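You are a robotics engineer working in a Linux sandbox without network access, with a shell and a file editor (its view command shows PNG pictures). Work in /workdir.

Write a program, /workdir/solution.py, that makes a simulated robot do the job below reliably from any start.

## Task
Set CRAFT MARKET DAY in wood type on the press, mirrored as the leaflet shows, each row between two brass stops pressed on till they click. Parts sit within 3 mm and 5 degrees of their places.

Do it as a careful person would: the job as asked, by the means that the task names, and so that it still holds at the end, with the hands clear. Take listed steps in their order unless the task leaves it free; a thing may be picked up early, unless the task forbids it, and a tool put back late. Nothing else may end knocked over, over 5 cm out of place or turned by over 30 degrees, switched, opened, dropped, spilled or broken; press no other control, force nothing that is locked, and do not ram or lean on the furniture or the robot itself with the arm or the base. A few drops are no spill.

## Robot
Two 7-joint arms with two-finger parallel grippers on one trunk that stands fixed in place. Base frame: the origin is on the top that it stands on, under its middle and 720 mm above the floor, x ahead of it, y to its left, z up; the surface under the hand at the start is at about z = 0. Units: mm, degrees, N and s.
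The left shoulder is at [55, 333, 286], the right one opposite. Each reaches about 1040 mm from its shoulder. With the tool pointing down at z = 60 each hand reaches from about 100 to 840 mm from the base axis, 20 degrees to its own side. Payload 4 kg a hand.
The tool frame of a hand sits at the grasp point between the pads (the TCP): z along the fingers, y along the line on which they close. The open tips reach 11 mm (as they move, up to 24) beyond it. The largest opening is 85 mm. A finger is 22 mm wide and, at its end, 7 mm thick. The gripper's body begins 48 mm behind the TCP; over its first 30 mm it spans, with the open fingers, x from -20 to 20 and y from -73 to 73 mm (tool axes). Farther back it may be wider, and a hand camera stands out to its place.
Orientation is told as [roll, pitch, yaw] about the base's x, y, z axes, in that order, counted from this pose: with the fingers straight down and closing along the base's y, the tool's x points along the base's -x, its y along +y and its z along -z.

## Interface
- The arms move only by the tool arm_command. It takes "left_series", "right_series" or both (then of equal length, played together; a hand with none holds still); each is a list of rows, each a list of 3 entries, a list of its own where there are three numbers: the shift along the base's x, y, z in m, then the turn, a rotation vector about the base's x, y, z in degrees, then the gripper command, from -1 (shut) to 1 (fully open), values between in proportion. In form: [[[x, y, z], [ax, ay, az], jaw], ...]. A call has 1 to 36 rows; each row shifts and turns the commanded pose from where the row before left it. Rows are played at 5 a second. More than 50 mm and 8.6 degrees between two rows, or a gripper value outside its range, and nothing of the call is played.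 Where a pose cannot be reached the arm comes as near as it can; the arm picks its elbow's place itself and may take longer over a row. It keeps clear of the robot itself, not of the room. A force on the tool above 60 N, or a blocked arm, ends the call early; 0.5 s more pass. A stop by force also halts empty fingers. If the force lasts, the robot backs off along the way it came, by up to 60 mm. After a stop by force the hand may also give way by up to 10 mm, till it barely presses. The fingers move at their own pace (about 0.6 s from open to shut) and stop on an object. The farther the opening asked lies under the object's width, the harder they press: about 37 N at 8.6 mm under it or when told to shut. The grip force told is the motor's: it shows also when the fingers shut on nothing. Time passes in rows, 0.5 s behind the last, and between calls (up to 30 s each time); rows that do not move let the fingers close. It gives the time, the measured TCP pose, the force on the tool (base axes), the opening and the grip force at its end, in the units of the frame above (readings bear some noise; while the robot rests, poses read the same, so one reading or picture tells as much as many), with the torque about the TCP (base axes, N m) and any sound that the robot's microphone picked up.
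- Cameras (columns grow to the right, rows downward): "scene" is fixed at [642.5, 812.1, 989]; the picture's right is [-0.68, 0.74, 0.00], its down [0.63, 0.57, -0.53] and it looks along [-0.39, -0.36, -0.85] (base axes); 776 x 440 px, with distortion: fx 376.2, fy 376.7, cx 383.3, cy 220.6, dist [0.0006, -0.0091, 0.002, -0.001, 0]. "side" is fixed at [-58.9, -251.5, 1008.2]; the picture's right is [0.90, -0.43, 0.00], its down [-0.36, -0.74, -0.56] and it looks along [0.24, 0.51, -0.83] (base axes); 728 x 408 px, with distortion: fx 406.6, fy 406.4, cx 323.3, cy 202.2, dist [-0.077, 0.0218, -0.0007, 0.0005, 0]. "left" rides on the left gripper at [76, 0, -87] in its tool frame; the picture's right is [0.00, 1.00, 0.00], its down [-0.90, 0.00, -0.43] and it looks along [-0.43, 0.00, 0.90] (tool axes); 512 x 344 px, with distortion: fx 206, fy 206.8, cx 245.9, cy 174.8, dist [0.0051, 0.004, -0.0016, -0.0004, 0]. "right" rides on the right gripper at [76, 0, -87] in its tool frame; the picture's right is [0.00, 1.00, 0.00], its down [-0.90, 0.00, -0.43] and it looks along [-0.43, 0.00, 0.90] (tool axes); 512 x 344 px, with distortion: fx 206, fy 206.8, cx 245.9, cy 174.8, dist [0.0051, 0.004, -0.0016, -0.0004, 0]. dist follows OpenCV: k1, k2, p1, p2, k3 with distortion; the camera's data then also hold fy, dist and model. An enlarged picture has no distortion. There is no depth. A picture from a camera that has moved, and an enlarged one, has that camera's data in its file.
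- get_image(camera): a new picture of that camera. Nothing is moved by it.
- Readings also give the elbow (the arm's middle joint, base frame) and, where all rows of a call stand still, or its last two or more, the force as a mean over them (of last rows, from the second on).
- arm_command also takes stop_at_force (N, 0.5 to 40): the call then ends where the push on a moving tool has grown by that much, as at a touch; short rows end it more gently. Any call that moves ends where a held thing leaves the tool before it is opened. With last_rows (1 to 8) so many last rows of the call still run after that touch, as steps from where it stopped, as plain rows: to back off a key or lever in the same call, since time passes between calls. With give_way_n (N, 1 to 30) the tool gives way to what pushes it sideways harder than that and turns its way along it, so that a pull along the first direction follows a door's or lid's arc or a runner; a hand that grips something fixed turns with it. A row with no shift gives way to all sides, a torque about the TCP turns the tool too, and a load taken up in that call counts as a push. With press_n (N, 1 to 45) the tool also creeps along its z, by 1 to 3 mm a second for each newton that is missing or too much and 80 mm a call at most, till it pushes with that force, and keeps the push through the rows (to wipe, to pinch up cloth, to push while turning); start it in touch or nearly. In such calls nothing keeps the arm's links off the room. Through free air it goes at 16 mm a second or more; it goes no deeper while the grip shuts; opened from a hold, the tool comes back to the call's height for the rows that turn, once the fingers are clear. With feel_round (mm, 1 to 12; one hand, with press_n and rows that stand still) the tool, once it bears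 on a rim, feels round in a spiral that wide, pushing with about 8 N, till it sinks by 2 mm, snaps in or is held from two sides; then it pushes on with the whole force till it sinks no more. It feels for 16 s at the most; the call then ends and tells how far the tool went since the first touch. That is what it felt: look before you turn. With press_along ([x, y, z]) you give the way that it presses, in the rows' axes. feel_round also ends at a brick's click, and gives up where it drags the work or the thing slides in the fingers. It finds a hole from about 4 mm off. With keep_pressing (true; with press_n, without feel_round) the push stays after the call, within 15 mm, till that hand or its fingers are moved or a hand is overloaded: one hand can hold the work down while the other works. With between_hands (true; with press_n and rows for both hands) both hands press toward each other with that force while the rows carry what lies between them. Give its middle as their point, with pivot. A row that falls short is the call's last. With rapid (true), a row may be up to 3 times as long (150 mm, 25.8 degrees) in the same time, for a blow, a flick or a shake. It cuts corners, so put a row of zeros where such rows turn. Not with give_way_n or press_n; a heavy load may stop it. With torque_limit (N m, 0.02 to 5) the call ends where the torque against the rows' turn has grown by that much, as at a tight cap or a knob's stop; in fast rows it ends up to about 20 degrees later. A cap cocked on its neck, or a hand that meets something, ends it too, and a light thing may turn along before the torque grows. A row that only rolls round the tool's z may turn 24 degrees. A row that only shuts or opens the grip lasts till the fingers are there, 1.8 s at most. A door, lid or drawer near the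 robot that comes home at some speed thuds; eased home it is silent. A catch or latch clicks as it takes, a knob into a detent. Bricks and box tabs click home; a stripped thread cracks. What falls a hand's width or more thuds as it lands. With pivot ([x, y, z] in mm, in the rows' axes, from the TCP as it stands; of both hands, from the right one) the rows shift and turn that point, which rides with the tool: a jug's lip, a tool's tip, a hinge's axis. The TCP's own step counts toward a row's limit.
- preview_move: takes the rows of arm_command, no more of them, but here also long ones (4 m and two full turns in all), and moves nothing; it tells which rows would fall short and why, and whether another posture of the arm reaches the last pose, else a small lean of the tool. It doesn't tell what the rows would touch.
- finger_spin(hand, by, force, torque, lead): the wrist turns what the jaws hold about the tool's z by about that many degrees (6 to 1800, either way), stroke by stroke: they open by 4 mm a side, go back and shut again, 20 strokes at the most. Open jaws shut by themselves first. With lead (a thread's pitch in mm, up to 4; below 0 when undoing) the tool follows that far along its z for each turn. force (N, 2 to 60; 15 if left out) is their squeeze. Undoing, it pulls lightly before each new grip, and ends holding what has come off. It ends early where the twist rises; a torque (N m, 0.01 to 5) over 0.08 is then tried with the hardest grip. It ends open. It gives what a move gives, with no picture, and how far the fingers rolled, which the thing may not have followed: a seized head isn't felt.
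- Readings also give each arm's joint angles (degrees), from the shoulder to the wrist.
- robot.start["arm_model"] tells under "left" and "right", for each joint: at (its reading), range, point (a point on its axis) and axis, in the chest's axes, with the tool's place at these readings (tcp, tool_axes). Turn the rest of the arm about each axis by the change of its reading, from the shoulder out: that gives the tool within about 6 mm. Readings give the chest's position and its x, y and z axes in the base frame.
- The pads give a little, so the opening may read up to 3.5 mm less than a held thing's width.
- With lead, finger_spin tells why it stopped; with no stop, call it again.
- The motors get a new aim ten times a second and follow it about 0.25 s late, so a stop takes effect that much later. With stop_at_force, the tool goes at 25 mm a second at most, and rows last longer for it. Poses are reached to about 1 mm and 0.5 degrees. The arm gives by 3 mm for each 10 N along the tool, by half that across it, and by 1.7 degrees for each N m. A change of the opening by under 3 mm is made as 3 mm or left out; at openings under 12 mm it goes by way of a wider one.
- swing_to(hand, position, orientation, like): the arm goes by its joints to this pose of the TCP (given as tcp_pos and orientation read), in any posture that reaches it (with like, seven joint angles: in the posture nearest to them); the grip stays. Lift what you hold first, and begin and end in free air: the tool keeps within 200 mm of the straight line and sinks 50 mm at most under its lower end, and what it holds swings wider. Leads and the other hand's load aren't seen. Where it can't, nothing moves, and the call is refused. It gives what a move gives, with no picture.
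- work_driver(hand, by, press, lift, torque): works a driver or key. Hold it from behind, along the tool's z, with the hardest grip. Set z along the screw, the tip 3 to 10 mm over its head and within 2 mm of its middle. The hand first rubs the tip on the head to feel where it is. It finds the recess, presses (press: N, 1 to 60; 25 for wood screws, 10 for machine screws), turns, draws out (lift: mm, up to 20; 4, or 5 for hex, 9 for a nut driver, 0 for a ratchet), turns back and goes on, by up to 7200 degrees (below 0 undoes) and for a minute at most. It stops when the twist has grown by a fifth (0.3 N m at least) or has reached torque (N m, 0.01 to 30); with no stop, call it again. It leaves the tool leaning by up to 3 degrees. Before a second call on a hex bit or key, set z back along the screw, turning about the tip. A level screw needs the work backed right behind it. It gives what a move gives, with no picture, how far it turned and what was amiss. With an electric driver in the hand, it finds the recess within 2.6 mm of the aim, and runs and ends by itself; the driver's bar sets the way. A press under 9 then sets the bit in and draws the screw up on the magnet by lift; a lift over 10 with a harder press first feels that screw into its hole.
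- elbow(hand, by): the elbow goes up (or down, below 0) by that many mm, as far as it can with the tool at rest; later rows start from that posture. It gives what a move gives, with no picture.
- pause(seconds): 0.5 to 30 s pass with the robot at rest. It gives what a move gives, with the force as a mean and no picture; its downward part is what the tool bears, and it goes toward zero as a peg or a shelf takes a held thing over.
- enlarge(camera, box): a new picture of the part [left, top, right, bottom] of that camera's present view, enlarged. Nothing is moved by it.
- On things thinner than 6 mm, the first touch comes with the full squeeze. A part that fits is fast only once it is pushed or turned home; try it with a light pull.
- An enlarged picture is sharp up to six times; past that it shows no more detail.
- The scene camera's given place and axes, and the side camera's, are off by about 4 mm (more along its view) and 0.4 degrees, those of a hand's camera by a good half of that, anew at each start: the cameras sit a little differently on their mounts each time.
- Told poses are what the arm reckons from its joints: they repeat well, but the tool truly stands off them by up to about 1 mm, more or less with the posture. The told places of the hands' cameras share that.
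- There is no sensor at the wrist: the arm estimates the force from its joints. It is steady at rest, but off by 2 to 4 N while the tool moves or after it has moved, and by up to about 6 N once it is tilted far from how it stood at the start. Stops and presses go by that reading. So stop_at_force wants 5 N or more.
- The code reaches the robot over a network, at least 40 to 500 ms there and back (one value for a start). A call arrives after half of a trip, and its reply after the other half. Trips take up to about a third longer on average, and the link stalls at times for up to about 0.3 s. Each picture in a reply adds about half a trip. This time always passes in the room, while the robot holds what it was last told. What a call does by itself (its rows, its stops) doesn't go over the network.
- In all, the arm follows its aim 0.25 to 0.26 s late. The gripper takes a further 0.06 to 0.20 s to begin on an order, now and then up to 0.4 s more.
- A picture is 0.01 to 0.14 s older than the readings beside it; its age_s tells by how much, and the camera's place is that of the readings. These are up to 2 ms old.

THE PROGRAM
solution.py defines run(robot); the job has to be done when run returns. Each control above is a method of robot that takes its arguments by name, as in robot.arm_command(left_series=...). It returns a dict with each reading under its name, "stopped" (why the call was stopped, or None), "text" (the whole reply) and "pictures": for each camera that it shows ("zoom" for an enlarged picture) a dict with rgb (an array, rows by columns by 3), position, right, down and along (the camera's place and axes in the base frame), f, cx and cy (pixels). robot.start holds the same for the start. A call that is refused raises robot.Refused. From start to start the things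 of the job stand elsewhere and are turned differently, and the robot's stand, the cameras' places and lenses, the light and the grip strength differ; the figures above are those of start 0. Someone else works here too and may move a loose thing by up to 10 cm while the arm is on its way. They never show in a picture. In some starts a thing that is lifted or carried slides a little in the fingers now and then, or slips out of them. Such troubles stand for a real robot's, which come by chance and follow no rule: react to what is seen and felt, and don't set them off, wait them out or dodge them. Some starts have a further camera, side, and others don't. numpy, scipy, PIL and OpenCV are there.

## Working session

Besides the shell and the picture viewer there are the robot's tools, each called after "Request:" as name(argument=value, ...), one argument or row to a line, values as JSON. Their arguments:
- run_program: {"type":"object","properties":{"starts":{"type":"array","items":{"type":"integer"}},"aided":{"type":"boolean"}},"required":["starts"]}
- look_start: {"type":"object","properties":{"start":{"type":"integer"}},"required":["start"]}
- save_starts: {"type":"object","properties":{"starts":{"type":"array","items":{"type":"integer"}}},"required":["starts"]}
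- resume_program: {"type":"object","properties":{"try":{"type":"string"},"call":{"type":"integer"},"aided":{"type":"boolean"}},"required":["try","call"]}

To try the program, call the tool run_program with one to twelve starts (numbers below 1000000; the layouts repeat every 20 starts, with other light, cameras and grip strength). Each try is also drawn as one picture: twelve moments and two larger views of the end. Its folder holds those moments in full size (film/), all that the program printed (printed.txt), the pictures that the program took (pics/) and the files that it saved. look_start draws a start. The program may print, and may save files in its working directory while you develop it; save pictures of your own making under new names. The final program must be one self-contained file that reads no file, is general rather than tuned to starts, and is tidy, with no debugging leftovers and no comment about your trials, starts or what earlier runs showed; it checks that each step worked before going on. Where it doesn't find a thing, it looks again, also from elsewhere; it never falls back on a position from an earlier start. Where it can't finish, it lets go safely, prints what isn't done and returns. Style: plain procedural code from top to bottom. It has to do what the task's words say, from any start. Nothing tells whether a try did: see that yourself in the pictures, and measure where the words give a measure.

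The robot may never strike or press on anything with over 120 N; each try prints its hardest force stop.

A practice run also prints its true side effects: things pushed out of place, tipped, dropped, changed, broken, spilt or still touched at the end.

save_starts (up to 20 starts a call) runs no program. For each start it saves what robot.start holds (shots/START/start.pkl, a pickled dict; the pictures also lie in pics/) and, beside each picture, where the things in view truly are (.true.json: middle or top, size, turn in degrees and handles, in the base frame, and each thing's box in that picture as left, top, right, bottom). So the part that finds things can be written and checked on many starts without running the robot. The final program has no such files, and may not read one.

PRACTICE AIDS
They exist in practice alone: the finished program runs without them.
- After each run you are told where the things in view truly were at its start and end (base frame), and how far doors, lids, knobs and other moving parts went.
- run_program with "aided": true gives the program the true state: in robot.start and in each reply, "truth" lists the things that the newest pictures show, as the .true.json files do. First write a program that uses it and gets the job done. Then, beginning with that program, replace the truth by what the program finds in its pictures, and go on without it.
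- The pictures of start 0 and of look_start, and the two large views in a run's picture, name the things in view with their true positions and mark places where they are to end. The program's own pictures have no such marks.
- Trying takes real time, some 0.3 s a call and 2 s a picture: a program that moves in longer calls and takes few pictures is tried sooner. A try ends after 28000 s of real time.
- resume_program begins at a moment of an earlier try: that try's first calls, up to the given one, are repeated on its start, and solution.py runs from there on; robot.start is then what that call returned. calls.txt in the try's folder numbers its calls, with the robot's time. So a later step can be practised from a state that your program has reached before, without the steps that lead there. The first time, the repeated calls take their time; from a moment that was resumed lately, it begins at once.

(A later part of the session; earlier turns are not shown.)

```bash
cd /workdir && cat src/s9_hand.py; cat dev/hooks.py dev/t_drop.py
```

```text
# ---------------------------------------------------------------- handling a part

def settle(job, hand, goal):
    """Moves to a tool pose nearby and makes up for what the arm falls short."""
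    for _ in range(2):
        if norm(six_of(inv(goal) @ tool_now(job, hand))) > 0.5:
            move(job, hand, goal)


def push(job, hand, force, seconds, **options):
    rows = rows_through(job, hand, [np.eye(4)] * round(5 * seconds + 1))
    return play(job, hand, rows, press_n=force, press_along=[0, 0, -1], **options)


def height_over(job, hand, tool):
    return tool_now(job, hand)[2, 3] - tool[2, 3]


def is_holding(job, plan):
    return opening_now(job, plan.hand) > 8


def shun(job, plan, pose):
    """Notes that the planned grip did not work at this pose of the part."""
    job.shunned.append((plan.hand, pose @ plan.grip))
    return False


def loaded_shape(plan):
    return hand_shape(round(plan.span)) + (balls(apply(plan.in_hand, hull_of(plan.kind))),)


def can_deliver(job, plan):
    """Whether the arm, now above the part, would get through the rest of the plan."""
    hand, over_end = plan.hand, raised(plan.kind, plan.end) @ plan.grip
    things = obstacles(job, hand, plan.part)
    for climb in (0, 60, 250):
        for way in routes(job, hand, tool_now(job, hand), over_end, loaded_shape(plan), things, climb, twist_now(job, hand)):
            down = way[-1] - (0, 0, over_end[2, 3] - (plan.end @ plan.grip)[2, 3], 0, 0, 0)
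            if can_follow(job, hand, np.vstack([way, down])):
                return True
    return False


def pick_up(job, plan):
    """Looks at the part from above, grips it and lifts it; False if things are not as planned."""
    hand, kind = plan.hand, plan.kind
    set_opening(job, hand, plan.span + JAW_ROOM)
    if not reach(job, hand, raised(kind, plan.start) @ plan.grip):
        return shun(job, plan, plan.start)
    if not can_deliver(job, plan):
        return shun(job, plan, plan.end)
    pic = look(job, hand, centre_of(plan.part), 1.5)
    part = see_again(job, pic, plan.part)
    if part is None:
        return doubt(job, plan.part)
    start = part.pose @ inv(plan.part.pose) @ plan.start
    tool = pic.to_arm @ start @ plan.grip
    if norm(six_of(inv(plan.start) @ start)) > 10:
        return False
    if clearance(job, hand, tool[None], hand_shape(round(plan.span + JAW_ROOM)), obstacles(job, hand, part))[0] < 0:
        return shun(job, plan, plan.start)
    # The fingers come down within the plane of their pads.
    above = shift(*(28 * ((0, 0, 1) - tool[2, 1] * tool[:3, 1]))) @ tool
    move(job, hand, above)
    move(job, hand, tool, 5, stop_at_force=8)
    gripped = norm(six_of(inv(tool) @ tool_now(job, hand))) < 2.5
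    if gripped:
        set_opening(job, hand, 0)
        gripped = -4 < opening_now(job, hand) - plan.span < 2.5
    if not gripped:
        set_opening(job, hand, plan.span + JAW_ROOM)
        move(job, hand, shift(z=15) @ above)
        shun(job, plan, plan.start)
        return doubt(job, part)
    plan.in_hand = inv(tool_now(job, hand)) @ pic.to_arm @ start
    plan.in_hand[1, 3] = inv(plan.grip)[1, 3]
    forget(job, part)
    job.held = plan
    move(job, hand, pic.to_arm @ raised(kind, start) @ plan.grip, 20)
    return True


def let_go(job, plan, rise):
    set_opening(job, plan.hand, plan.span + JAW_ROOM)
    job.held = None
    move(job, plan.hand, shift(z=rise) @ tool_now(job, plan.hand))


def carry(job, plan, pose):
    """Takes the held part to above a pose, low over the bench if there is such a way."""
    for climb in (0, 60, 250):
        goal = raised(plan.kind, pose) @ plan.grip
        if is_holding(job, plan) and travel(job, plan.hand, goal, loaded_shape(plan), climb=climb):
            return is_holding(job, plan)
    return False


def lay_down(job, plan, pose):
    """Lays the held part on the bench; it may have slid in the fingers on the way."""
    hand, tool = plan.hand, pose @ plan.grip
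    if not carry(job, plan, pose):
        return False
    move(job, hand, shift(z=30) @ tool)
    move(job, hand, shift(z=-8) @ tool, 3, stop_at_force=6)
    if not is_holding(job, plan):
        return False
    if height_over(job, hand, tool) > 22:
        job.hints.append(pose[:3, 3])
        move(job, hand, raised(plan.kind, pose) @ plan.grip)
        return False
    let_go(job, plan, 45)
    job.loose.append(Record(kind=plan.kind, pose=shift(z=-lowest(plan.kind, pose)) @ pose, range=np.inf))
    return True


def free_hand(job):
    """Lays down what a hand still holds; tells whether there was nothing to lose or that worked."""
    plan = job.held
    if plan is None:
        return True
    hand, here = plan.hand, tool_now(job, plan.hand) @ inv(plan.grip)
    if is_holding(job, plan):
        move(job, hand, shift(z=max(CARRY_HEIGHT - lowest(plan.kind, here), 0)) @ tool_now(job, hand))
        poses, costs = strain_on_bench(job, plan, free_spots(job))
        costs += [apart(pose, here) / 200 for pose in poses]
        costs += abs(wrap(headings(poses @ plan.grip) - headings(tool_now(job, hand)))) / 200
        for index in np.argsort(costs)[:60:10]:
            if is_holding(job, plan) and lay_down(job, plan, poses[index]):
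                return True
    if is_holding(job, plan):
        move(job, hand, shift(z=-lowest(plan.kind, tool_now(job, hand) @ inv(plan.grip))) @ tool_now(job, hand), 3, stop_at_force=6)
    job.last_seen[plan.kind] = tool_now(job, hand)[:3, 3]
    let_go(job, plan, 40)
    return False


# ---------------------------------------------------------------- setting a part on the press

def find_press_again(job, pic, part, press, spread):
    """The press as a picture shows it round a part, which counts for more than what the arm reckons."""
    edges = press_edges([(other.kind, inv(job.press) @ other.pose) for other in job.placed if other is not part])
    return fit([cover(pic, [apply(part.pose, body_of(part.kind))], 3)], press, edges, spread * np.repeat((1, 0.2), 3))


def find_held(pic, kind, expected):
    """The pose of the held part, which may have slid and swung between the pads, and its share of edges."""
    spread = (1.5, 1.5, 1, 1, 1, 0.01) if kind == STOP else (2, 1, 2, 0.5, 3, 0.5)
    search = [(0, 6, 1), (1, 2, 1), (2, 4, 1)] + ([] if kind == STOP else [(4, 8, 2)])
    best, most = fit([pic], expected, part_edges(kind, EITHER), spread, search)
    if most < 0.75:
        for x, z, angle in itertools.product((0, -6, 6), (0, -7) if kind == STOP else (0, -7, -14), (0, -18, 18)):
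            guess = expected @ shift(x, 0, z) @ middle_of(kind) @ turn(y=angle) @ inv(middle_of(kind))
            pose, share = fit([pic], guess, part_edges(kind, EITHER), spread, search)
            if share > most + 0.1:
                best, most = pose, share
    return best, most


def sight(job, plan):
    """Finds the held part and the press from one place; gives the part's goal in the arm's reckoning, or None."""
    hand, kind = plan.hand, plan.kind
    wide, close = look(job, hand), look(job, hand, (plan.end + tool_now(job, hand) @ plan.in_hand)[:3, 3] / 2, 2.2)
    pose, share = find_held(close, kind, close.tool @ plan.in_hand)
    press, press_share = find_press_again(job, wide, Record(kind=kind, pose=pose), job.press, 1.5)
    if share < 0.55 or press_share < 0.45:
        return None
    press, _ = find_press_again(job, close, Record(kind=kind, pose=pose), press, 0.4)
    plan.in_hand = inv(close.tool) @ pose
    place = close.to_arm @ press @ inv(job.press) @ plan.end
    # The arm knows the height better than a camera that looks from above.
    place[2, 3] = plan.end[2, 3]
    return place


def leeway(job, plan):
    """The sideways shift with which a part comes down clear of its neighbour in the row."""
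    side = np.sign((inv(job.press) @ plan.end)[0, 3]) if plan.kind == STOP else -1
    lag = max((-(inv(part.goal) @ part.pose)[0, 3] for part in job.placed if apart(part.goal, plan.end) < 50), default=0)
    return shift(*(side * np.clip(2 + lag, 2.5, 6) * job.press[:3, 0]))


def seat_letter(job, plan, tool):
    """Lowers the letter onto the bar beside its place and slides it up to its neighbour."""
    hand, beside = plan.hand, leeway(job, plan) @ tool
    move(job, hand, shift(z=max(height_over(job, hand, tool) - 8, 30)) @ beside)
    move(job, hand, shift(z=7) @ beside, 5, stop_at_force=8)
    if height_over(job, hand, tool) > 10 or not is_holding(job, plan):
        return False
    settle(job, hand, shift(z=7) @ beside)
    move(job, hand, shift(z=-3.5) @ beside, 1.5, stop_at_force=5)
    if height_over(job, hand, tool) > 1.6 and is_holding(job, plan):
        # The letter may stand on top of the bar: feel across it for the groove.
        across = [shift(*(1.5 * math.sin(angle) * job.press[:3, 1])) for angle in np.linspace(0, 2 * np.pi, 17)]
        play(job, hand, rows_through(job, hand, across), press_n=6, press_along=[0, 0, -1])
    if height_over(job, hand, tool) > 2.6 or not is_holding(job, plan):
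        return False
    home = shift(z=height_over(job, hand, tool) + 0.3) @ shift(*(0.4 * job.press[:3, 0])) @ tool
    move(job, hand, home, 1, stop_at_force=8)
    return True


def seat_stop(job, plan, tool):
    """Lowers the stop beside the end of its row, brings it over its pin and slips it on."""
    hand, beside = plan.hand, leeway(job, plan) @ tool
    move(job, hand, shift(z=max(height_over(job, hand, tool) - 8, 26)) @ beside)
    move(job, hand, shift(z=11.5) @ beside, 4, stop_at_force=8)
    if height_over(job, hand, tool) > 13.5 or not is_holding(job, plan):
        return False
    settle(job, hand, shift(z=11.5) @ tool)
    push(job, hand, 9, 1.8)
    if height_over(job, hand, tool) > 4.5 and is_holding(job, plan):
        push(job, hand, 10, 1, feel_round=3)
    return height_over(job, hand, tool) < 4.5 and apart(tool_now(job, hand), tool) < 5 and is_holding(job, plan)


def deliver(job, plan):
    """Carries the held part to its goal, seats it and lets go; gives its place in the arm's reckoning, or None."""
    hand, seat = plan.hand, seat_stop if plan.kind == STOP else seat_letter
    if carry(job, plan, plan.end):
        over = tool_now(job, hand)
        for aside in (0, 0, 0.7, -0.7):
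            place = sight(job, plan)
            if place is not None:
                tool = place @ shift(y=aside) @ inv(plan.in_hand)
                gap = clearance(job, hand, (plan.end @ inv(plan.in_hand))[None], hand_shape(round(plan.span)),
                                obstacles(job, hand))[0]
                if gap < -2 or not can_follow(job, hand, straight_to(job, hand, tool)):
                    break
                if seat(job, plan, tool):
                    let_go(job, plan, 36)
                    return place
            if not is_holding(job, plan):
                break
            move(job, hand, shift(z=-height_over(job, hand, over)) @ tool_now(job, hand))
    if is_holding(job, plan):
        shun(job, plan, plan.end)
    return None


def press_home(job, part, place, first_hand, clicks):
    """Presses on the middle of a stop with shut fingers, in various ways till it clicks; tells whether it did."""
    choices = list(itertools.product((0, -20, 10, 20, 30, 40, 50), (0, -2, 2, -4, 4)))
    tips = np.array([shift(aside) @ turn(y=tilt) @ DOWN @ shift(11 * np.sign(tilt), 0, -tip_of(0)) for tilt, aside in choices])
    top = shift(*place[:2, 3], STOP_SEAT + STOP_HEIGHT + 2) @ turn(z=yaw_of(place))
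    tools = (lookalikes(STOP, top)[:, None] @ tips).reshape(-1, 4, 4)
    poorness = np.resize([(tilt / 25) ** 2 + (tilt != 0) + (aside / 2) ** 2 for tilt, aside in choices], len(tools))
    costs = {hand: strain(job, hand, tools, hand_shape(0), obstacles(job, hand, part, parked=True), (-2, 10)) + poorness
             + abs(wrap(headings(tools) - headings(tool_now(job, hand)))) / 90 + 3 * (hand != first_hand) for hand in HANDS}
    for _ in range(6):
        hand = min(HANDS, key=lambda hand: costs[hand].min())
        if job.clicks > clicks or not np.isfinite(costs[hand].min()):
            break
        tool = tools[costs[hand].argmin()]
        costs[hand] += 4 * np.exp(-abs(wrap(headings(tools) - headings(tool))) / 30)
        set_opening(job, hand, 0)
        if reach(job, hand, shift(z=5) @ tool):
            for force in (25, 35, 45):
                if job.clicks == clicks:
                    push(job, hand, force, 2)
            move(job, hand, shift(z=25) @ tool)
    return job.clicks > clicks


def in_place(job, pic, part):
    """Measures where a set part lies; False if it is off or can't be made out."""
    if share_in_sight(pic, part) < 0.7 or norm(centre_of(part) - pic.pose[:3, 3]) > 260:
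        return False
    press, press_share = find_press_again(job, pic, part, job.press, 1.5)
    goal = press @ inv(job.press) @ part.goal
    spread = (2, 2, 1, 1, 1, 0.01) if part.kind == STOP else (2, 2, 1.5, 2, 1, 2)
    pose, share = fit([pic], goal, part_edges(part.kind), spread, [(0, 5, 1), (1, 2, 1), (2, 4, 1)])
    if share < 0.5 or press_share < 0.45:
        return False
    off = six_of(inv(goal) @ pose)
    sits = bool(np.all(abs(off) < ((3, 3, 5, 6, 6, 1) if part.kind == STOP else (4.5, 2, 3.5, 3.5, 5, 3))))
    part.pose = part.goal @ (shift(off[0] * (part.kind != STOP)) if sits else nudge(off))
    return sits


def first_astray(job, parts, pic=None):
    """Looks over set parts, from several sides where in doubt; gives the first that is not in its place."""
    for part in parts:
        for distance_off in (170, 200, 180, None):
            if pic is not None and in_place(job, pic, part):
                break
            if distance_off is None:
                return part
            pic = scan(job, centre_of(part), distance_off, 1.5)
    return None




import pickle as _pk, time as _tm, traceback as _tb
np.set_printoptions(precision=2,suppress=True,linewidth=200)
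_LOG=open('log.txt','a',buffering=1);_PICS=[];_J=[None];_T0=_tm.time()
def log(*a):
    j=_J[0];print(f"[{j.now['clock'] if j else 0:6.1f} {_tm.time()-_T0:4.0f} p{len(_PICS)}]",*a,file=_LOG)
def _wrap(name,after,before=None):
    f=globals()[name]
    def g(*a,**k):
        if before: before(*a,**k)
        r=f(*a,**k);after(r,*a,**k);return r
    globals()[name]=g
_LAST=[None];_REF=[np.eye(4)];_FITLOG=[False]
def _newjob(r,robot):
    _J[0]=r;e=robot.enlarge
    def enlarge(**k): _LAST[0]=e(**k);return _LAST[0]
    robot.enlarge=enlarge;el=robot.elbow;sw=robot.swing_to
    def elbow(**k):
        h=k['hand'];a=r.now;b=el(**k);log('    elbow',k,a[h+'_elbow'],b[h+'_elbow'],b['stopped']);return b
    def swing_to(**k): log('!swing',k);return sw(**k)
    robot.elbow=elbow;robot.swing_to=swing_to
_wrap('new_job',_newjob)
def _look(r,job,hand,*a,**k):
    shot=dict(_LAST[0]['pictures']['zoom'])
    _PICS.append(dict(shot=shot,hand=hand,mount=job.mount[hand].copy(),balance=job.balance[hand].copy(),opening=opening_now(job,hand),press=job.press.copy(),truth=_LAST[0].get('truth'),leaflet=job.leaflet,
        placed=[(p.kind,p.pose.copy()) for p in job.placed],loose=[(p.kind,p.pose.copy()) for p in job.loose],fits=[]));r.index=len(_PICS)-1
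_wrap('look',_look)
import warnings;warnings.simplefilter('ignore')
def _pp(job,pose): return coords_of(inv(job.press)@pose).round()
def _play(r,job,hand,rows,**k):
    n=job.now;extra=[l[:150] for l in n['text'].split('\n') if not l.startswith(('left','right','clock','chest','stops so far'))]
    d=(inv(job.press)[:3,:3]@(tool_now(job,hand)-_REF[0])[:3,3])
    if k: log('    play',hand,{a:b for a,b in k.items() if a!='press_along'},d,n[hand+'_ft_force'],n[hand+'_gripper_width'],[e[:60] for e in extra])
    elif not r or extra: log('!   play',hand,_pp(job,tool_now(job,hand)),n[hand+'_ft_force'],n[hand+'_gripper_width'],extra)
_wrap('play',_play)
_wrap('travel',lambda r,job,hand,goal,*a,**k:log('   travel' if r else '!  travel',hand,_pp(job,goal),r,np.round(job.now[hand+'_joint angles']),k.get('climb','')))
def can_follow(job,hand,waypoints):
    reply=job.robot.preview_move(**{hand+"_series":rows_through(job,hand,steps_along(waypoints,400,60))})
    ok="fall short" not in reply["text"]
    if not ok: log('!   preview',hand,waypoints.round().astype(int).tolist(),reply['text'][:200].replace('\n',' '))
    return ok
_fit=fit
def fit(pics,pose,edges_of,*a,**k):
    r=_fit(pics,pose,edges_of,*a,**k);pic=pics[0]
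    if _FITLOG[0]:
        if _FITLOG[0] is True: log('    fit',six_of(inv(pose)@r[0]),round(r[1],2))
        if hasattr(pic,'index'): _PICS[pic.index]['fits'].append((r[0],edges_of(pic,r[0])))
    return r
def _logged(name):
    f=globals()[name]
    def g(*a,**k):
        _FITLOG[0]=True
        try: return f(*a,**k)
        finally: _FITLOG[0]=False
    globals()[name]=g
_logged('sight');_logged('in_place')
_fh=find_held
def find_held(pic,kind,e):
    _FITLOG[0]=False;r=_fh(pic,kind,e);_FITLOG[0]=True;log('    held',six_of(inv(e)@r[0]),round(r[1],2));_PICS[pic.index]['fits'].append((r[0],part_edges(kind)(pic,r[0])));return r
def _state(job):
    st={k:v for k,v in vars(job).items() if k not in('robot','views','lens')};st['now']={k:v for k,v in job.now.items() if k not in('pictures','truth')};return st
def _plan(r,job,kind,goal):
    if r is None: log('!plan None',kind);_pk.dump(_state(job),open('stuck.pkl','wb'));return
    _REF[0]=r.start@r.grip
    log(' plan' if r.final else '!plan relay',kind,r.hand,round(r.cost,2),r.span,coords_of(r.grip).round(),_pp(job,r.start@r.grip),_pp(job,r.end@r.grip))
_wrap('choose_plan',_plan)
_wrap('work_on',lambda *a:None,lambda job,step:log('STEP',step.name))
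def _resc(r,job,part):
    log('!stray',part.kind,six_of(inv(job.press)@part.pose).round(),'lean',round(lean_of(part.pose)),'low',round(lowest(part.kind,part.pose),1));_plan(r,job,part.kind,None)
_wrap('rescue_plan',_resc)
_ANY=[]
def _any(r,pics,known,kinds,spot):
    log('!match_any',kinds,apply(inv(_J[0].press),spot).round(),[p.index for p in pics],r and (r.kind,(r.pose@middle_of(r.kind))[:3,3].round(1),round(lean_of(r.pose)),round(r.share,2)))
    _ANY.append(([p.index for p in pics],known,kinds,spot,r));_pk.dump(_ANY,open('any.pkl','wb'))
    if r:
        for p in pics: _PICS[p.index]['fits'].append((r.pose,stray_edges(r.kind)(p,r.pose)))
_wrap('match_anyhow',_any)
def _again(r,job,pic,part):
    log('  again' if r else '! again',part.kind,r and six_of(inv(part.pose)@r.pose))
    if r: _PICS[pic.index]['fits'].append((r.pose,stray_edges(r.kind)(pic,r.pose)))
_wrap('see_again',_again)
_wrap('clearing_plan',lambda r,job,p:log('! clearing',r and r.kind))
_wrap('examine',lambda *a:None,lambda job,spot:log('! examine',apply(inv(job.press),spot)[:2].round()))
_wrap('take_back',lambda r,job,part:log('! take_back',part.name))
_wrap('pick_up',lambda r,job,p:log('  picked' if r else '! picked',r,opening_now(job,p.hand),six_of(p.in_hand@p.grip)))
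def _sight(r,job,p):
    if r is None: log('! sight failed')
    else: _REF[0]=r@inv(p.in_hand);d=six_of(p.in_hand@p.grip);log('! slid' if norm(d[:3])>4 or norm(d[3:])>4 else '  sight',six_of(inv(p.end)@r),'in hand',d)
_wrap('sight',_sight)
for _n in('seat_letter','seat_stop','deliver','press_home','lay_down','carry','can_deliver'): _wrap(_n,lambda r,*a,_n=_n,**k:(r is None or r is False or r is np.False_) and log('! '+_n,r))
_wrap('in_place',lambda r,job,pic,part:log('  in_place',part.kind,r,six_of(inv(part.goal)@part.pose)))
_wrap('scan',lambda r,job,t,*d:log(' scan',apply(inv(job.press),t).round(),r is not None,missing(job),len(job.loose),[apply(inv(job.press),h)[:2].round().tolist() for h in job.hints]))
_wrap('doubt',lambda *a:None,lambda job,p:log('! doubt',p.kind))
_wrap('free_hand',lambda *a:None,lambda job:job.held and log('! free_hand',is_holding(job,job.held),_pp(job,tool_now(job,job.held.hand))))
_wrap('get_ready',lambda r,job:_pk.dump(_state(job),open('job.pkl','wb')))
_run=run
def run(robot):
    try: _run(robot)
    except Exception: print(_tb.format_exc());log('!',_tb.format_exc())
    log('END');_pk.dump(_PICS,open('pics.pkl','wb'))


import random as _rnd
_carry=carry;_DR=dict(n=0,rng=None)
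def carry(job,plan,pose):
    if _DR['rng'] is None: _DR['rng']=_rnd.Random(int(job.robot.start['pictures']['scene']['rgb'].sum()))
    g=_DR['rng'];last=_DR.get('last')
    if plan.final and _DR['n']<_NDROP and g.random()<_PDROP and last!=len(job.placed):
        hand=plan.hand;here=tool_now(job,hand);goal=raised(plan.kind,pose)@plan.grip
        for _ in range(8):
            s=g.choice([g.uniform(0.05,0.5),g.uniform(0.5,1.0)]);t=(goal if s>.5 else here).copy();t[:3,3]=here[:3,3]+s*(goal-here)[:3,3]+(0,0,g.uniform(10,25))
            u=t@turn(y=g.choice([-1,1])*g.uniform(15,40))
            if np.isfinite(strain(job,hand,np.array([t,u]),loaded_shape(plan),obstacles(job,hand))).all() and travel(job,hand,t,loaded_shape(plan),climb=60):
                move(job,hand,u);_DR['n']+=1;_DR['last']=len(job.placed)
                set_opening(job,hand,plan.span+8);job.now=job.robot.pause(seconds=0.5);set_opening(job,hand,0)
                log('!DROP',plan.kind,_pp(job,tool_now(job,hand)));return False
    return _carry(job,plan,pose)
_NDROP,_PDROP=8,0.55
```

```bash
cd /workdir && ls runs/024_start78 && sed -n 1,400p runs/024_start78/log.txt | grep -n -E "DROP|scan|examine|match_any" | head -50 | cut -c1-220; cat runs/024_start78/printed.txt
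```

```text
any.pkl
calls.txt
film
film.png
job.pkl
log.txt
pics
pics.pkl
printed.txt
solution.py
stuck.pkl
16:[  62.9   42 p7]  scan [330. 110.  20.] True ['stop', 'stop', 'stop', 'stop', 'C', 'A', 'F', 'T', 'M', 'A', 'R', 'K', 'T', 'A', 'Y'] 5 [[507.0, 175.0], [379.0, -110.0], [377.0, -158.0]]
20:[  86.6   57 p8]  scan [ 330. -120.   20.] True ['stop', 'stop', 'stop', 'C', 'F', 'T', 'A', 'K', 'T', 'A', 'Y'] 9 [[504.0, 159.0], [466.0, -28.0], [468.0, -378.0], [358.0, -384.0], [507.0, 175.0]]
22:[  93.3   63 p9]  scan [   0. -200.   20.] True ['stop', 'stop', 'C', 'F', 'K', 'T', 'A'] 13 [[-105.0, -178.0], [-56.0, -364.0], [210.0, -395.0], [504.0, 159.0], [466.0, -28.0], [468.0, -378.0], [358.0, -384.0], [507.
24:[  97.4   66 p10]  scan [-340. -120.   20.] True ['stop', 'F'] 18 [[-196.0, -376.0], [-56.0, -364.0], [210.0, -395.0], [504.0, 159.0], [466.0, -28.0], [468.0, -378.0], [358.0, -384.0], [507.0, 175.0]]
28:[ 108.5   74 p11]  scan [-340.   70.   20.] True ['F'] 19 [[-196.0, -376.0], [-56.0, -364.0], [210.0, -395.0], [504.0, 159.0], [466.0, -28.0], [468.0, -378.0], [358.0, -384.0], [507.0, 175.0]]
33:[ 123.3   84 p12]  scan [ 0.  0. 20.] True ['F'] 19 [[-196.0, -376.0], [-56.0, -364.0], [210.0, -395.0], [504.0, 159.0], [466.0, -28.0], [468.0, -378.0], [358.0, -384.0], [507.0, 175.0]]
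35:[ 128.2   87 p13]  scan [ 0.  0. 20.] True ['F'] 19 [[-196.0, -376.0], [-56.0, -364.0], [210.0, -395.0], [504.0, 159.0], [466.0, -28.0], [468.0, -378.0], [358.0, -384.0], [507.0, 175.0]]
38:[ 134.5   91 p14]  scan [ 0.  0. 20.] True ['F'] 19 [[-196.0, -376.0], [-56.0, -364.0], [210.0, -395.0], [504.0, 159.0], [466.0, -28.0], [468.0, -378.0], [358.0, -384.0], [507.0, 175.0]]
40:[ 138.0   94 p15]  scan [   0. -200.   20.] True ['F'] 19 [[-28.0, -374.0], [126.0, -395.0], [-196.0, -376.0], [-56.0, -364.0], [210.0, -395.0], [504.0, 159.0], [466.0, -28.0], [468.0, -378.0], [358.0, -384.0], [507.0
42:[ 141.5   98 p16]  scan [ 250. -230.   20.] True ['F'] 19 [[-28.0, -374.0], [126.0, -395.0], [-196.0, -376.0], [-56.0, -364.0], [504.0, 159.0], [466.0, -28.0], [468.0, -378.0], [358.0, -384.0], [507.0, 175.0]]
44:[ 146.1  101 p17]  scan [-250. -230.   20.] True ['F'] 19 [[-52.0, -370.0], [-316.0, -391.0], [-28.0, -374.0], [126.0, -395.0], [504.0, 159.0], [466.0, -28.0], [468.0, -378.0], [358.0, -384.0], [507.0, 175.0]]
47:[ 160.2  111 p18]  scan [-340.   70.   20.] True ['F'] 19 [[-52.0, -370.0], [-316.0, -391.0], [-28.0, -374.0], [126.0, -395.0], [504.0, 159.0], [466.0, -28.0], [468.0, -378.0], [358.0, -384.0], [507.0, 175.0]]
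48:[ 160.2  111 p18] ! examine [ -52. -370.]
52:[ 171.1  118 p19]  scan [ -52. -370.   22.] True ['F'] 19 [[-106.0, -384.0], [52.0, -403.0], [-316.0, -391.0], [126.0, -395.0], [504.0, 159.0], [466.0, -28.0], [468.0, -378.0], [358.0, -384.0], [507.0, 175.0]]
60:[ 198.2  139 p20] !DROP stop [146.  84. 102.   0. -17.   0.]
65:[ 212.7  149 p21]  scan [146.  84.  20.] True ['stop', 'F'] 18 [[326.0, 58.0], [-106.0, -384.0], [52.0, -403.0], [-316.0, -391.0], [126.0, -395.0], [504.0, 159.0], [466.0, -28.0], [468.0, -378.0], [358.0, -384.0], [50
66:[ 212.7  149 p21] ! examine [326.  58.]
70:[ 233.0  161 p22]  scan [326.  58.  22.] True ['stop', 'F'] 18 [[-106.0, -384.0], [52.0, -403.0], [-316.0, -391.0], [126.0, -395.0], [504.0, 159.0], [466.0, -28.0], [468.0, -378.0], [358.0, -384.0], [507.0, 175.0]]
76:[ 258.8  176 p23]  scan [146.  84.  20.] True ['stop', 'F'] 18 [[-106.0, -384.0], [52.0, -403.0], [-316.0, -391.0], [126.0, -395.0], [504.0, 159.0], [466.0, -28.0], [468.0, -378.0], [358.0, -384.0], [507.0, 175.0]]
80:[ 278.5  188 p24]  scan [ 0.  0. 20.] True ['stop', 'F'] 18 [[-106.0, -384.0], [52.0, -403.0], [-316.0, -391.0], [126.0, -395.0], [504.0, 159.0], [466.0, -28.0], [468.0, -378.0], [358.0, -384.0], [507.0, 175.0]]
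85:[ 302.0  204 p25]  scan [330. 110.  20.] True ['stop', 'F'] 18 [[397.0, 348.0], [478.0, 19.0], [-106.0, -384.0], [52.0, -403.0], [-316.0, -391.0], [126.0, -395.0], [504.0, 159.0], [466.0, -28.0], [468.0, -378.0], [358
86:[ 302.0  204 p25] ! examine [478.  19.]
88:[ 305.0  206 p26]  scan [478.  19.  22.] True ['stop'] 19 [[397.0, 348.0], [-106.0, -384.0], [52.0, -403.0], [-316.0, -391.0], [126.0, -395.0], [504.0, 159.0], [468.0, -378.0], [358.0, -384.0], [507.0, 175.0]]
95:[ 334.6  226 p27]  scan [ 330. -120.   20.] True ['stop'] 19 [[212.0, -351.0], [397.0, 348.0], [-106.0, -384.0], [52.0, -403.0], [-316.0, -391.0], [126.0, -395.0], [504.0, 159.0], [468.0, -378.0], [358.0, -384.0], [50
96:[ 334.6  226 p27] ! examine [397. 348.]
97:[ 334.6  226 p27]  scan [397. 348.  22.] False ['stop'] 19 [[212.0, -351.0], [397.0, 348.0], [-106.0, -384.0], [52.0, -403.0], [-316.0, -391.0], [126.0, -395.0], [504.0, 159.0], [468.0, -378.0], [358.0, -384.0], [507.
98:[ 334.6  226 p27]  scan [397. 348.  22.] False ['stop'] 19 [[212.0, -351.0], [397.0, 348.0], [-106.0, -384.0], [52.0, -403.0], [-316.0, -391.0], [126.0, -395.0], [504.0, 159.0], [468.0, -378.0], [358.0, -384.0], [507.
99:[ 334.6  226 p27]  scan [397. 348.  22.] False ['stop'] 19 [[212.0, -351.0], [397.0, 348.0], [-106.0, -384.0], [52.0, -403.0], [-316.0, -391.0], [126.0, -395.0], [504.0, 159.0], [468.0, -378.0], [358.0, -384.0], [507.
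100:[ 334.6  226 p27] ! examine [504. 159.]
106:[ 360.0  242 p28]  scan [504. 159.  22.] True ['stop'] 19 [[537.0, 205.0], [212.0, -351.0], [397.0, 348.0], [-106.0, -384.0], [52.0, -403.0], [-316.0, -391.0], [126.0, -395.0], [468.0, -378.0], [358.0, -384.0]]
113:[ 382.0  256 p29]  scan [   0. -200.   20.] True ['stop'] 19 [[-114.0, -386.0], [537.0, 205.0], [212.0, -351.0], [397.0, 348.0], [-316.0, -391.0], [468.0, -378.0], [358.0, -384.0]]
114:[ 382.0  256 p29] ! examine [537. 205.]
126:[ 416.7  276 p30]  scan [537. 205.  22.] True ['stop'] 19 [[533.0, 209.0], [-114.0, -386.0], [212.0, -351.0], [397.0, 348.0], [-316.0, -391.0], [468.0, -378.0], [358.0, -384.0]]
128:[ 422.0  280 p31]  scan [533. 209.  22.] True ['stop'] 19 [[537.0, 295.0], [551.0, 205.0], [-114.0, -386.0], [212.0, -351.0], [397.0, 348.0], [-316.0, -391.0], [468.0, -378.0], [358.0, -384.0]]
130:[ 429.3  284 p32]  scan [533. 209.  22.] True ['stop'] 19 [[627.0, 235.0], [519.0, 201.0], [537.0, 295.0], [-114.0, -386.0], [212.0, -351.0], [397.0, 348.0], [-316.0, -391.0], [468.0, -378.0], [358.0, -384.0]]
131:[ 429.3  285 p32] !match_any ['stop'] [533. 209.  22.] [29, 30, 31] None
132:[ 429.3  285 p32] ! examine [ 212. -351.]
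135:[ 449.8  299 p33]  scan [ 212. -351.   22.] True ['stop'] 19 [[118.0, -379.0], [256.0, -386.0], [627.0, 235.0], [519.0, 201.0], [537.0, 295.0], [-114.0, -386.0], [397.0, 348.0], [-316.0, -391.0], [468.0, -378.0], [35
137:[ 454.7  303 p34]  scan [ 250. -230.   20.] True ['stop'] 19 [[136.0, -389.0], [406.0, -398.0], [118.0, -379.0], [256.0, -386.0], [627.0, 235.0], [519.0, 201.0], [537.0, 295.0], [-114.0, -386.0], [397.0, 348.0], [-31
138:[ 454.7  303 p34] ! examine [537. 295.]
147:[ 491.7  329 p35]  scan [537. 295.  22.] True ['stop'] 19 [[136.0, -389.0], [406.0, -398.0], [118.0, -379.0], [256.0, -386.0], [627.0, 235.0], [519.0, 201.0], [537.0, 295.0], [-114.0, -386.0], [397.0, 348.0], [-316.0
149:[ 494.9  331 p36]  scan [537. 295.  22.] True ['stop'] 19 [[550.0, 421.0], [525.0, 211.0], [136.0, -389.0], [406.0, -398.0], [118.0, -379.0], [256.0, -386.0], [627.0, 235.0], [519.0, 201.0], [-114.0, -386.0], [397.0,
152:[ 504.1  337 p37]  scan [537. 295.  22.] True ['stop'] 19 [[539.0, 377.0], [549.0, 207.0], [550.0, 421.0], [136.0, -389.0], [406.0, -398.0], [118.0, -379.0], [256.0, -386.0], [627.0, 235.0], [519.0, 201.0], [-114.0, 
153:[ 504.1  338 p37] !match_any ['stop'] [537. 295.  22.] [34, 35, 36] None
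154:[ 504.1  338 p37] ! examine [ 118. -379.]
161:[ 532.9  357 p38]  scan [ 118. -379.   22.] True ['stop'] 19 [[206.0, -385.0], [539.0, 377.0], [549.0, 207.0], [550.0, 421.0], [406.0, -398.0], [256.0, -386.0], [627.0, 235.0], [519.0, 201.0], [-114.0, -386.0], [397.
165:[ 552.8  370 p39]  scan [500.  -0.  20.] True ['stop'] 19 [[655.0, 185.0], [742.0, 54.0], [745.0, -82.0], [206.0, -385.0], [539.0, 377.0], [549.0, 207.0], [550.0, 421.0], [406.0, -398.0], [256.0, -386.0], [627.0, 235
166:[ 552.8  370 p39] ! examine [ 256. -386.]
170:[ 575.5  384 p40]  scan [ 256. -386.   22.] True ['stop'] 19 [[655.0, 185.0], [742.0, 54.0], [745.0, -82.0], [206.0, -385.0], [539.0, 377.0], [549.0, 207.0], [550.0, 421.0], [406.0, -398.0], [627.0, 235.0], [519.0, 2
171:[ 575.5  384 p40] ! examine [539. 377.]
Gave up: a part that is needed can't be found or reached
Not done: the left stop of DAY
```

```bash
cd /workdir && awk -F'[][]' '{split($2,a," "); if (a[1]>2080 && a[1]<2700) print}' runs/024_start62/log.txt | grep -v travel | cut -c1-200 | head -120
```

```text
[2087.2 1606 p187]   again A [ 1.13  0.43 -0.14 -0.   -0.07  0.25]
[2090.9 1608 p187]     play right {'stop_at_force': 8} [-0.29  0.33 -1.34] [-0.1, 0.4, 1.3] 58.8 []
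[2094.1 1610 p187]   picked True 50.7 [-0.06  0.08 -0.6   0.14 -0.17  0.21]
[2097.1 1615 p189]     held [ 0.44 -0.8  -0.03 -0.35 -0.21  0.47] 0.84
[2097.1 1615 p189]     fit [-0.25 -0.52  0.4  -0.05 -0.05  0.01] 0.82
[2097.1 1615 p189]     fit [ 0.41  0.29  0.11 -0.03 -0.03  0.07] 0.75
[2097.1 1615 p189]   sight [-0.38 -0.32  0.    0.02 -0.15 -0.02] in hand [-0.4  -0.55 -0.64  0.57 -0.38 -0.19]
[2100.4 1618 p189]     play right {'stop_at_force': 8} [-2.88  0.25  6.2 ] [0.8, 0.8, 0.6] 50.7 []
[2104.1 1621 p189]     play right {'stop_at_force': 5} [-2.78 -0.15 -1.1 ] [0.3, 1.0, 3.9] 50.7 []
[2105.5 1622 p189]     play right {'stop_at_force': 8} [-0.08 -0.36 -1.1 ] [2.0, 1.6, 2.3] 50.7 []
[2107.8 1624 p190]     fit [-0.08 -0.4   0.16 -0.17 -0.19  0.05] 0.78
[2107.8 1624 p190]     fit [ 0.94  0.09 -0.78  0.28 -0.25  0.04] 0.83
[2107.8 1624 p190]   in_place A True [0.94 0.   0.   0.   0.   0.  ]
[2107.8 1624 p190] STEP the Y of DAY
[2107.8 1625 p190]  plan Y left 1.51 50.8 [ -6.   0.  28. 180.  30.   0.] [-274.  -95.   27. -141.   30.    0.] [-43. -72.  48. 180.  30.   0.]
[2119.9 1632 p191]   again Y [0.14 0.52 0.55 0.06 0.02 0.37]
[2123.6 1634 p191]     play left {'stop_at_force': 8} [-1.65  0.98  0.97] [0.9, -0.3, -1.5] 58.8 []
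[2126.8 1636 p191]   picked True 50.7 [ 0.17  0.    0.54 -0.04  0.13  0.15]
[2129.6 1640 p193]     held [ 0.98 -0.31 -5.17  0.07 -4.96  0.3 ] 0.92
[2129.6 1640 p193]     fit [-0.07 -0.12 -1.01  0.02 -0.66  0.03] 0.83
[2129.6 1640 p193]     fit [ 0.14  0.42 -0.54  0.06 -0.01 -0.1 ] 0.84
[2129.6 1640 p193] ! slid [-0.37  0.56  0.    0.13 -0.65 -0.28] in hand [-3.89  0.37  4.85  0.16  5.08 -0.07]
[2132.7 1643 p193]     play left {'stop_at_force': 8} [-2.54  0.47  6.76] [1.2, -0.3, -1.7] 50.7 []
[2136.4 1646 p193]     play left {'stop_at_force': 5} [-2.64 -0.73 -0.84] [0.3, -0.2, -1.4] 50.7 ['stopped in row 7 (left hand): the force on the tool changed ']
[2137.8 1648 p193]     play left {'stop_at_force': 8} [ 0.76 -0.44 -0.44] [-3.0, 1.6, -1.2] 50.7 []
[2139.9 1649 p194]     fit [-0.17 -0.15 -1.04 -0.14 -0.3  -0.02] 0.8
[2139.9 1649 p194]     fit [1.01 0.27 0.38 0.19 0.23 0.07] 0.88
[2139.9 1649 p194]   in_place Y True [1.01 0.   0.   0.   0.   0.  ]
[2142.6 1652 p195]  scan [64. 72. 31.] True [] 3 [[9.0, 36.0], [399.0, 363.0], [-348.0, -308.0], [-24.0, -396.0], [-82.0, -400.0], [176.0, -365.0], [-340.0, -312.0], [538.0, 188.0], [-290.0, -333.0], 
[2142.6 1652 p195]     fit [ 0.05 -0.41 -0.69  0.21 -0.35 -0.06] 0.87
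[2142.6 1652 p195]     fit [ 0.5  -0.26 -0.06 -0.38  0.05  0.29] 0.83
[2142.6 1652 p195]   in_place C True [0.5 0.  0.  0.  0.  0. ]
[2142.6 1652 p195]     fit [ 0.04 -0.39 -0.67  0.19 -0.36 -0.07] 0.86
[2142.6 1652 p195]     fit [0.86 0.06 0.1  0.87 0.16 0.31] 0.74
[2142.6 1652 p195]   in_place R True [ 0.86 -0.    0.    0.    0.    0.  ]
[2142.6 1652 p195]     fit [ 0.12 -0.51 -0.9   0.07 -0.4  -0.07] 0.87
[2142.6 1652 p195]     fit [ 1.14 -0.52  0.02 -0.66 -0.05  0.49] 0.74
[2142.6 1652 p195]   in_place A True [ 1.14 -0.    0.    0.    0.    0.  ]
[2142.6 1652 p195]   in_place F False [1.11 0.   0.   0.   0.   0.  ]
[2149.3 1656 p195]     elbow {'hand': 'left', 'by': 69.66957204565176} [165.9, 122.0, 635.9] [192.1, 225.0, 670.9] None
[2152.1 1657 p196]  scan [-36.  72.  31.] True [] 3 [[9.0, 36.0], [399.0, 363.0], [-348.0, -308.0], [-24.0, -396.0], [-82.0, -400.0], [176.0, -365.0], [-340.0, -312.0], [538.0, 188.0], [-290.0, -333.0
[2152.1 1657 p196]     fit [ 1.01 -0.11 -1.06  0.25  0.27  0.03] 0.91
[2152.1 1657 p196]     fit [ 1.38 -0.15  0.3  -0.36  0.08  0.22] 0.71
[2152.1 1657 p196]   in_place F True [1.38 0.   0.   0.   0.   0.  ]
[2152.1 1657 p196]     fit [ 0.99 -0.05 -1.03  0.28  0.31  0.03] 0.92
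[2152.1 1657 p196]     fit [-0.75 -0.28  0.15 -0.1   0.04 -0.01] 0.91
[2152.1 1657 p196]   in_place T True [-0.75  0.    0.    0.    0.    0.  ]
[2152.1 1657 p196]   in_place M False [0.55 0.   0.   0.   0.   0.  ]
[2155.1 1659 p197]  scan [84. -0. 31.] True [] 3 [[9.0, 36.0], [399.0, 363.0], [-348.0, -308.0], [-24.0, -396.0], [-82.0, -400.0], [176.0, -365.0], [-340.0, -312.0], [538.0, 188.0], [-290.0, -333.0], 
[2155.1 1660 p197]     fit [ 0.92 -0.41 -0.69 -0.07 -0.39 -0.06] 0.77
[2155.1 1660 p197]     fit [ 0.8  -0.17 -0.25  0.31 -0.12 -0.06] 0.86
[2155.1 1660 p197]   in_place M True [0.8 0.  0.  0.  0.  0. ]
[2155.1 1660 p197]     fit [ 0.85 -0.4  -0.69 -0.03 -0.32 -0.07] 0.79
[2155.1 1660 p197]     fit [ 1.18 -0.17  0.75 -0.17  0.47  0.  ] 0.72
[2155.1 1660 p197]   in_place A True [ 1.18 -0.    0.    0.    0.    0.  ]
[2155.1 1660 p197]     fit [ 0.83 -0.43 -0.62  0.03 -0.29 -0.07] 0.81
[2155.1 1660 p197]     fit [1.19 0.26 0.39 0.04 0.28 0.05] 0.78
[2155.1 1660 p197]   in_place R True [1.19 0.   0.   0.   0.   0.  ]
[2155.1 1660 p197]   in_place K False [ 0.63 -0.    0.    0.    0.    0.  ]
[2162.3 1665 p197]     elbow {'hand': 'left', 'by': 102.24003252699367} [31.0, 604.8, 603.0] [132.0, 482.0, 672.0] None
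[2165.3 1666 p198]  scan [-31.  -0.  31.] True [] 3 [[399.0, 363.0], [-348.0, -308.0], [-24.0, -396.0], [-82.0, -400.0], [176.0, -365.0], [-340.0, -312.0], [538.0, 188.0], [-290.0, -333.0], [-186.0, -
[2165.3 1666 p198]     fit [-0.2  -0.31 -0.78  0.16 -0.21 -0.  ] 0.81
[2165.3 1666 p198]     fit [ 0.59 -0.34  0.36 -0.33 -0.12 -0.12] 0.9
[2165.3 1666 p198]   in_place K True [0.59 0.   0.   0.   0.   0.  ]
[2165.3 1666 p198]     fit [-0.15 -0.31 -0.84  0.11 -0.26 -0.01] 0.81
[2165.3 1666 p198]     fit [-1.51 -0.18  0.46  0.13  1.27  0.07] 0.85
[2165.3 1666 p198]   in_place E True [-1.51  0.    0.    0.    0.    0.  ]
[2165.3 1666 p198]     fit [ 0.02 -0.37 -1.01  0.09 -0.43  0.  ] 0.81
[2165.3 1666 p198]     fit [-0.94 -0.36  0.95 -0.25 -0.05  0.2 ] 0.78
[2165.3 1666 p198]   in_place T True [-0.94 -0.    0.    0.    0.    0.  ]
[2165.3 1666 p198]     fit [ 0.04 -0.42 -0.94  0.11 -0.49 -0.  ] 0.89
[2165.3 1666 p198]     fit [ 0.87 -0.35 -0.78 -1.    0.26 -0.4 ] 0.71
[2165.3 1666 p198]   in_place D True [0.87 0.   0.   0.   0.   0.  ]
[2165.3 1666 p198]     fit [-0.04 -0.28 -1.13  0.23 -0.31  0.03] 0.86
[2165.3 1666 p198]     fit [ 0.22 -0.58  2.4  -2.08  0.07 -0.4 ] 0.65
[2165.3 1666 p198]   in_place A True [0.22 0.   0.   0.   0.   0.  ]
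[2165.3 1666 p198]     fit [-0.08 -0.38 -1.08  0.11 -0.22  0.06] 0.86
[2165.3 1666 p198]     fit [ 0.78 -0.15  1.51 -1.7  -0.04 -0.21] 0.72
[2165.3 1666 p198]   in_place Y True [0.78 0.   0.   0.   0.   0.  ]
[2165.3 1666 p198] STEP the left stop of CRAFT
[2165.3 1667 p198]  plan stop left 1.63 20 [-4.  0. 27.  0.  0.  0.] [-236.    2.   27.  -45.    0.    0.] [-94.  72.  52.   0.   0.   0.]
[2173.0 1671 p199]   again stop [-1.09  0.63  0.22 -0.    0.01 -0.  ]
[2176.5 1673 p199]     play left {'stop_at_force': 8} [-1.74  1.14  0.8 ] [-0.4, -0.8, -2.6] 27.8 []
[2179.1 1675 p199]   picked True 19.6 [ 0.13 -0.01  0.77 -0.02 -0.1   0.  ]
[2181.3 1679 p199]     elbow {'hand': 'left', 'by': 49.593341250394815} [262.8, 287.1, 652.2] [238.0, 339.1, 666.9] None
[2182.9 1680 p201]     held [-0.57  0.26  0.45 -0.05 -0.37 -0.  ] 0.85
[2182.9 1680 p201]     fit [ 1.27  0.67 -0.13 -0.14  0.31  0.02] 0.6
[2182.9 1680 p201]     fit [ 0.37 -0.   -0.29 -0.   -0.03  0.04] 0.81
[2182.9 1680 p201]   sight [ 0.24  0.55  0.   -0.14  0.31 -0.06] in hand [ 0.88  0.28  0.35  0.03 -0.47  0.  ]
[2186.0 1683 p201]     play left {'stop_at_force': 8} [-1.66  0.1  11.19] [-0.6, 0.3, -2.9] 19.6 []
[2190.1 1687 p201]     play left {'press_n': 9} [-0.96  0.2   1.09] [-0.6, 2.8, 9.1] 19.6 ['heard: snap']
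[2192.6 1689 p202]     fit [ 1.63  0.36  0.02 -0.19  0.26 -0.  ] 0.65
[2192.6 1689 p202]     fit [-0.11  0.44  0.18 -0.07 -0.05 -0.  ] 0.52
[2192.6 1689 p202]   in_place stop True [0. 0. 0. 0. 0. 0.]
[2192.6 1689 p202] STEP the left stop of MARKET
[2192.6 1690 p202]  plan stop left 3.05 20 [ 7.  0. 29.  0. 10.  0.] [-210.  -52.   29.   90.   10.    0.] [-123.   -0.   53.  180.   10.    0.]
[2197.8 1694 p202]     elbow {'hand': 'left', 'by': 69.67885603069408} [301.1, 351.0, 630.0] [219.0, 416.8, 666.0] None
[2199.9 1695 p203]   again stop [ 0.17  1.77 -0.21  0.01  0.    0.  ]
[2203.5 1696 p203]     play left {'stop_at_force': 8} [-1.25  2.04 -0.27] [2.3, 1.0, -3.4] 27.8 []
[2206.3 1698 p203]   picked True 20.0 [ 0.37  0.01  0.1   0.01  0.14 -0.12]
[2214.7 1708 p203]     elbow {'hand': 'left', 'by': 110.46665765195439} [64.9, 616.2, 595.0] [143.9, 480.0, 670.0] None
[2217.3 1709 p205]     held [-0.4   0.29  0.25 -0.04  0.47  0.  ] 0.98
[2217.3 1709 p205]     fit [-0.17 -0.24 -0.75 -0.2  -0.12  0.04] 0.88
[2217.3 1709 p205]     fit [ 0.13 -0.32  0.4  -0.01  0.03 -0.08] 0.79
[2217.3 1710 p205]   sight [ 0.34  0.18  0.    0.25  0.22 -0.11] in hand [ 0.57  0.32 -0.07  0.05  0.61 -0.11]
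[2220.4 1712 p205]     play left {'stop_at_force': 8} [-2.84 -0.2  11.9 ] [-0.8, 0.2, -1.4] 19.6 []
[2224.5 1716 p205]     play left {'press_n': 9} [-0.74  0.39  1.5 ] [1.5, 0.8, 7.2] 19.6 []
[2227.4 1718 p206]     fit [-0.22 -0.13 -0.88 -0.21  0.12  0.01] 0.77
[2227.4 1718 p206]     fit [-1.85  0.16  0.27 -0.04  0.06 -0.  ] 0.65
[2227.4 1718 p206]   in_place stop True [ 0. -0.  0.  0.  0.  0.]
[2233.6 1723 p206]     play left {'press_n': 25} [ 4.85 -1.73 12.  ] [-1.4, 1.0, 26.2] 0.0 ['heard: snap']
[2234.5 1723 p206] STEP the left stop of DAY
[2234.5 1723 p206]  plan stop right 2.52 20 [ 2.  0. 33.  0. 30.  0.] [-118. -145.   32.   45.   30.   -0.] [-66. -72.  57.   0.  30.   0.]
[2249.4 1733 p207]   again stop [-0.43  0.87  0.36 -0.03  0.03 -0.  ]
[2252.9 1735 p207]     play right {'stop_at_force': 8} [-0.67  1.16  0.91] [-0.8, -2.0, 0.9] 28.1 []
[2255.6 1737 p207]   picked True 20.0 [ 0.45 -0.12  0.26 -0.12  0.27 -0.24]
[2257.7 1741 p209]     held [-0.2  -0.58 -0.99 -0.05 -0.35  0.  ] 0.83
[2257.7 1741 p209]     fit [ 0.43  0.05 -0.18  0.16  0.11 -0.02] 0.74
[2257.7 1741 p209]     fit [ 0.87  0.08  0.07 -0.01  0.03 -0.02] 0.66
[2257.7 1741 p209]   sight [ 0.32 -0.08  0.    0.15  0.23 -0.17] in hand [ 0.3  -0.67  1.31 -0.08 -0.08 -0.22]
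```

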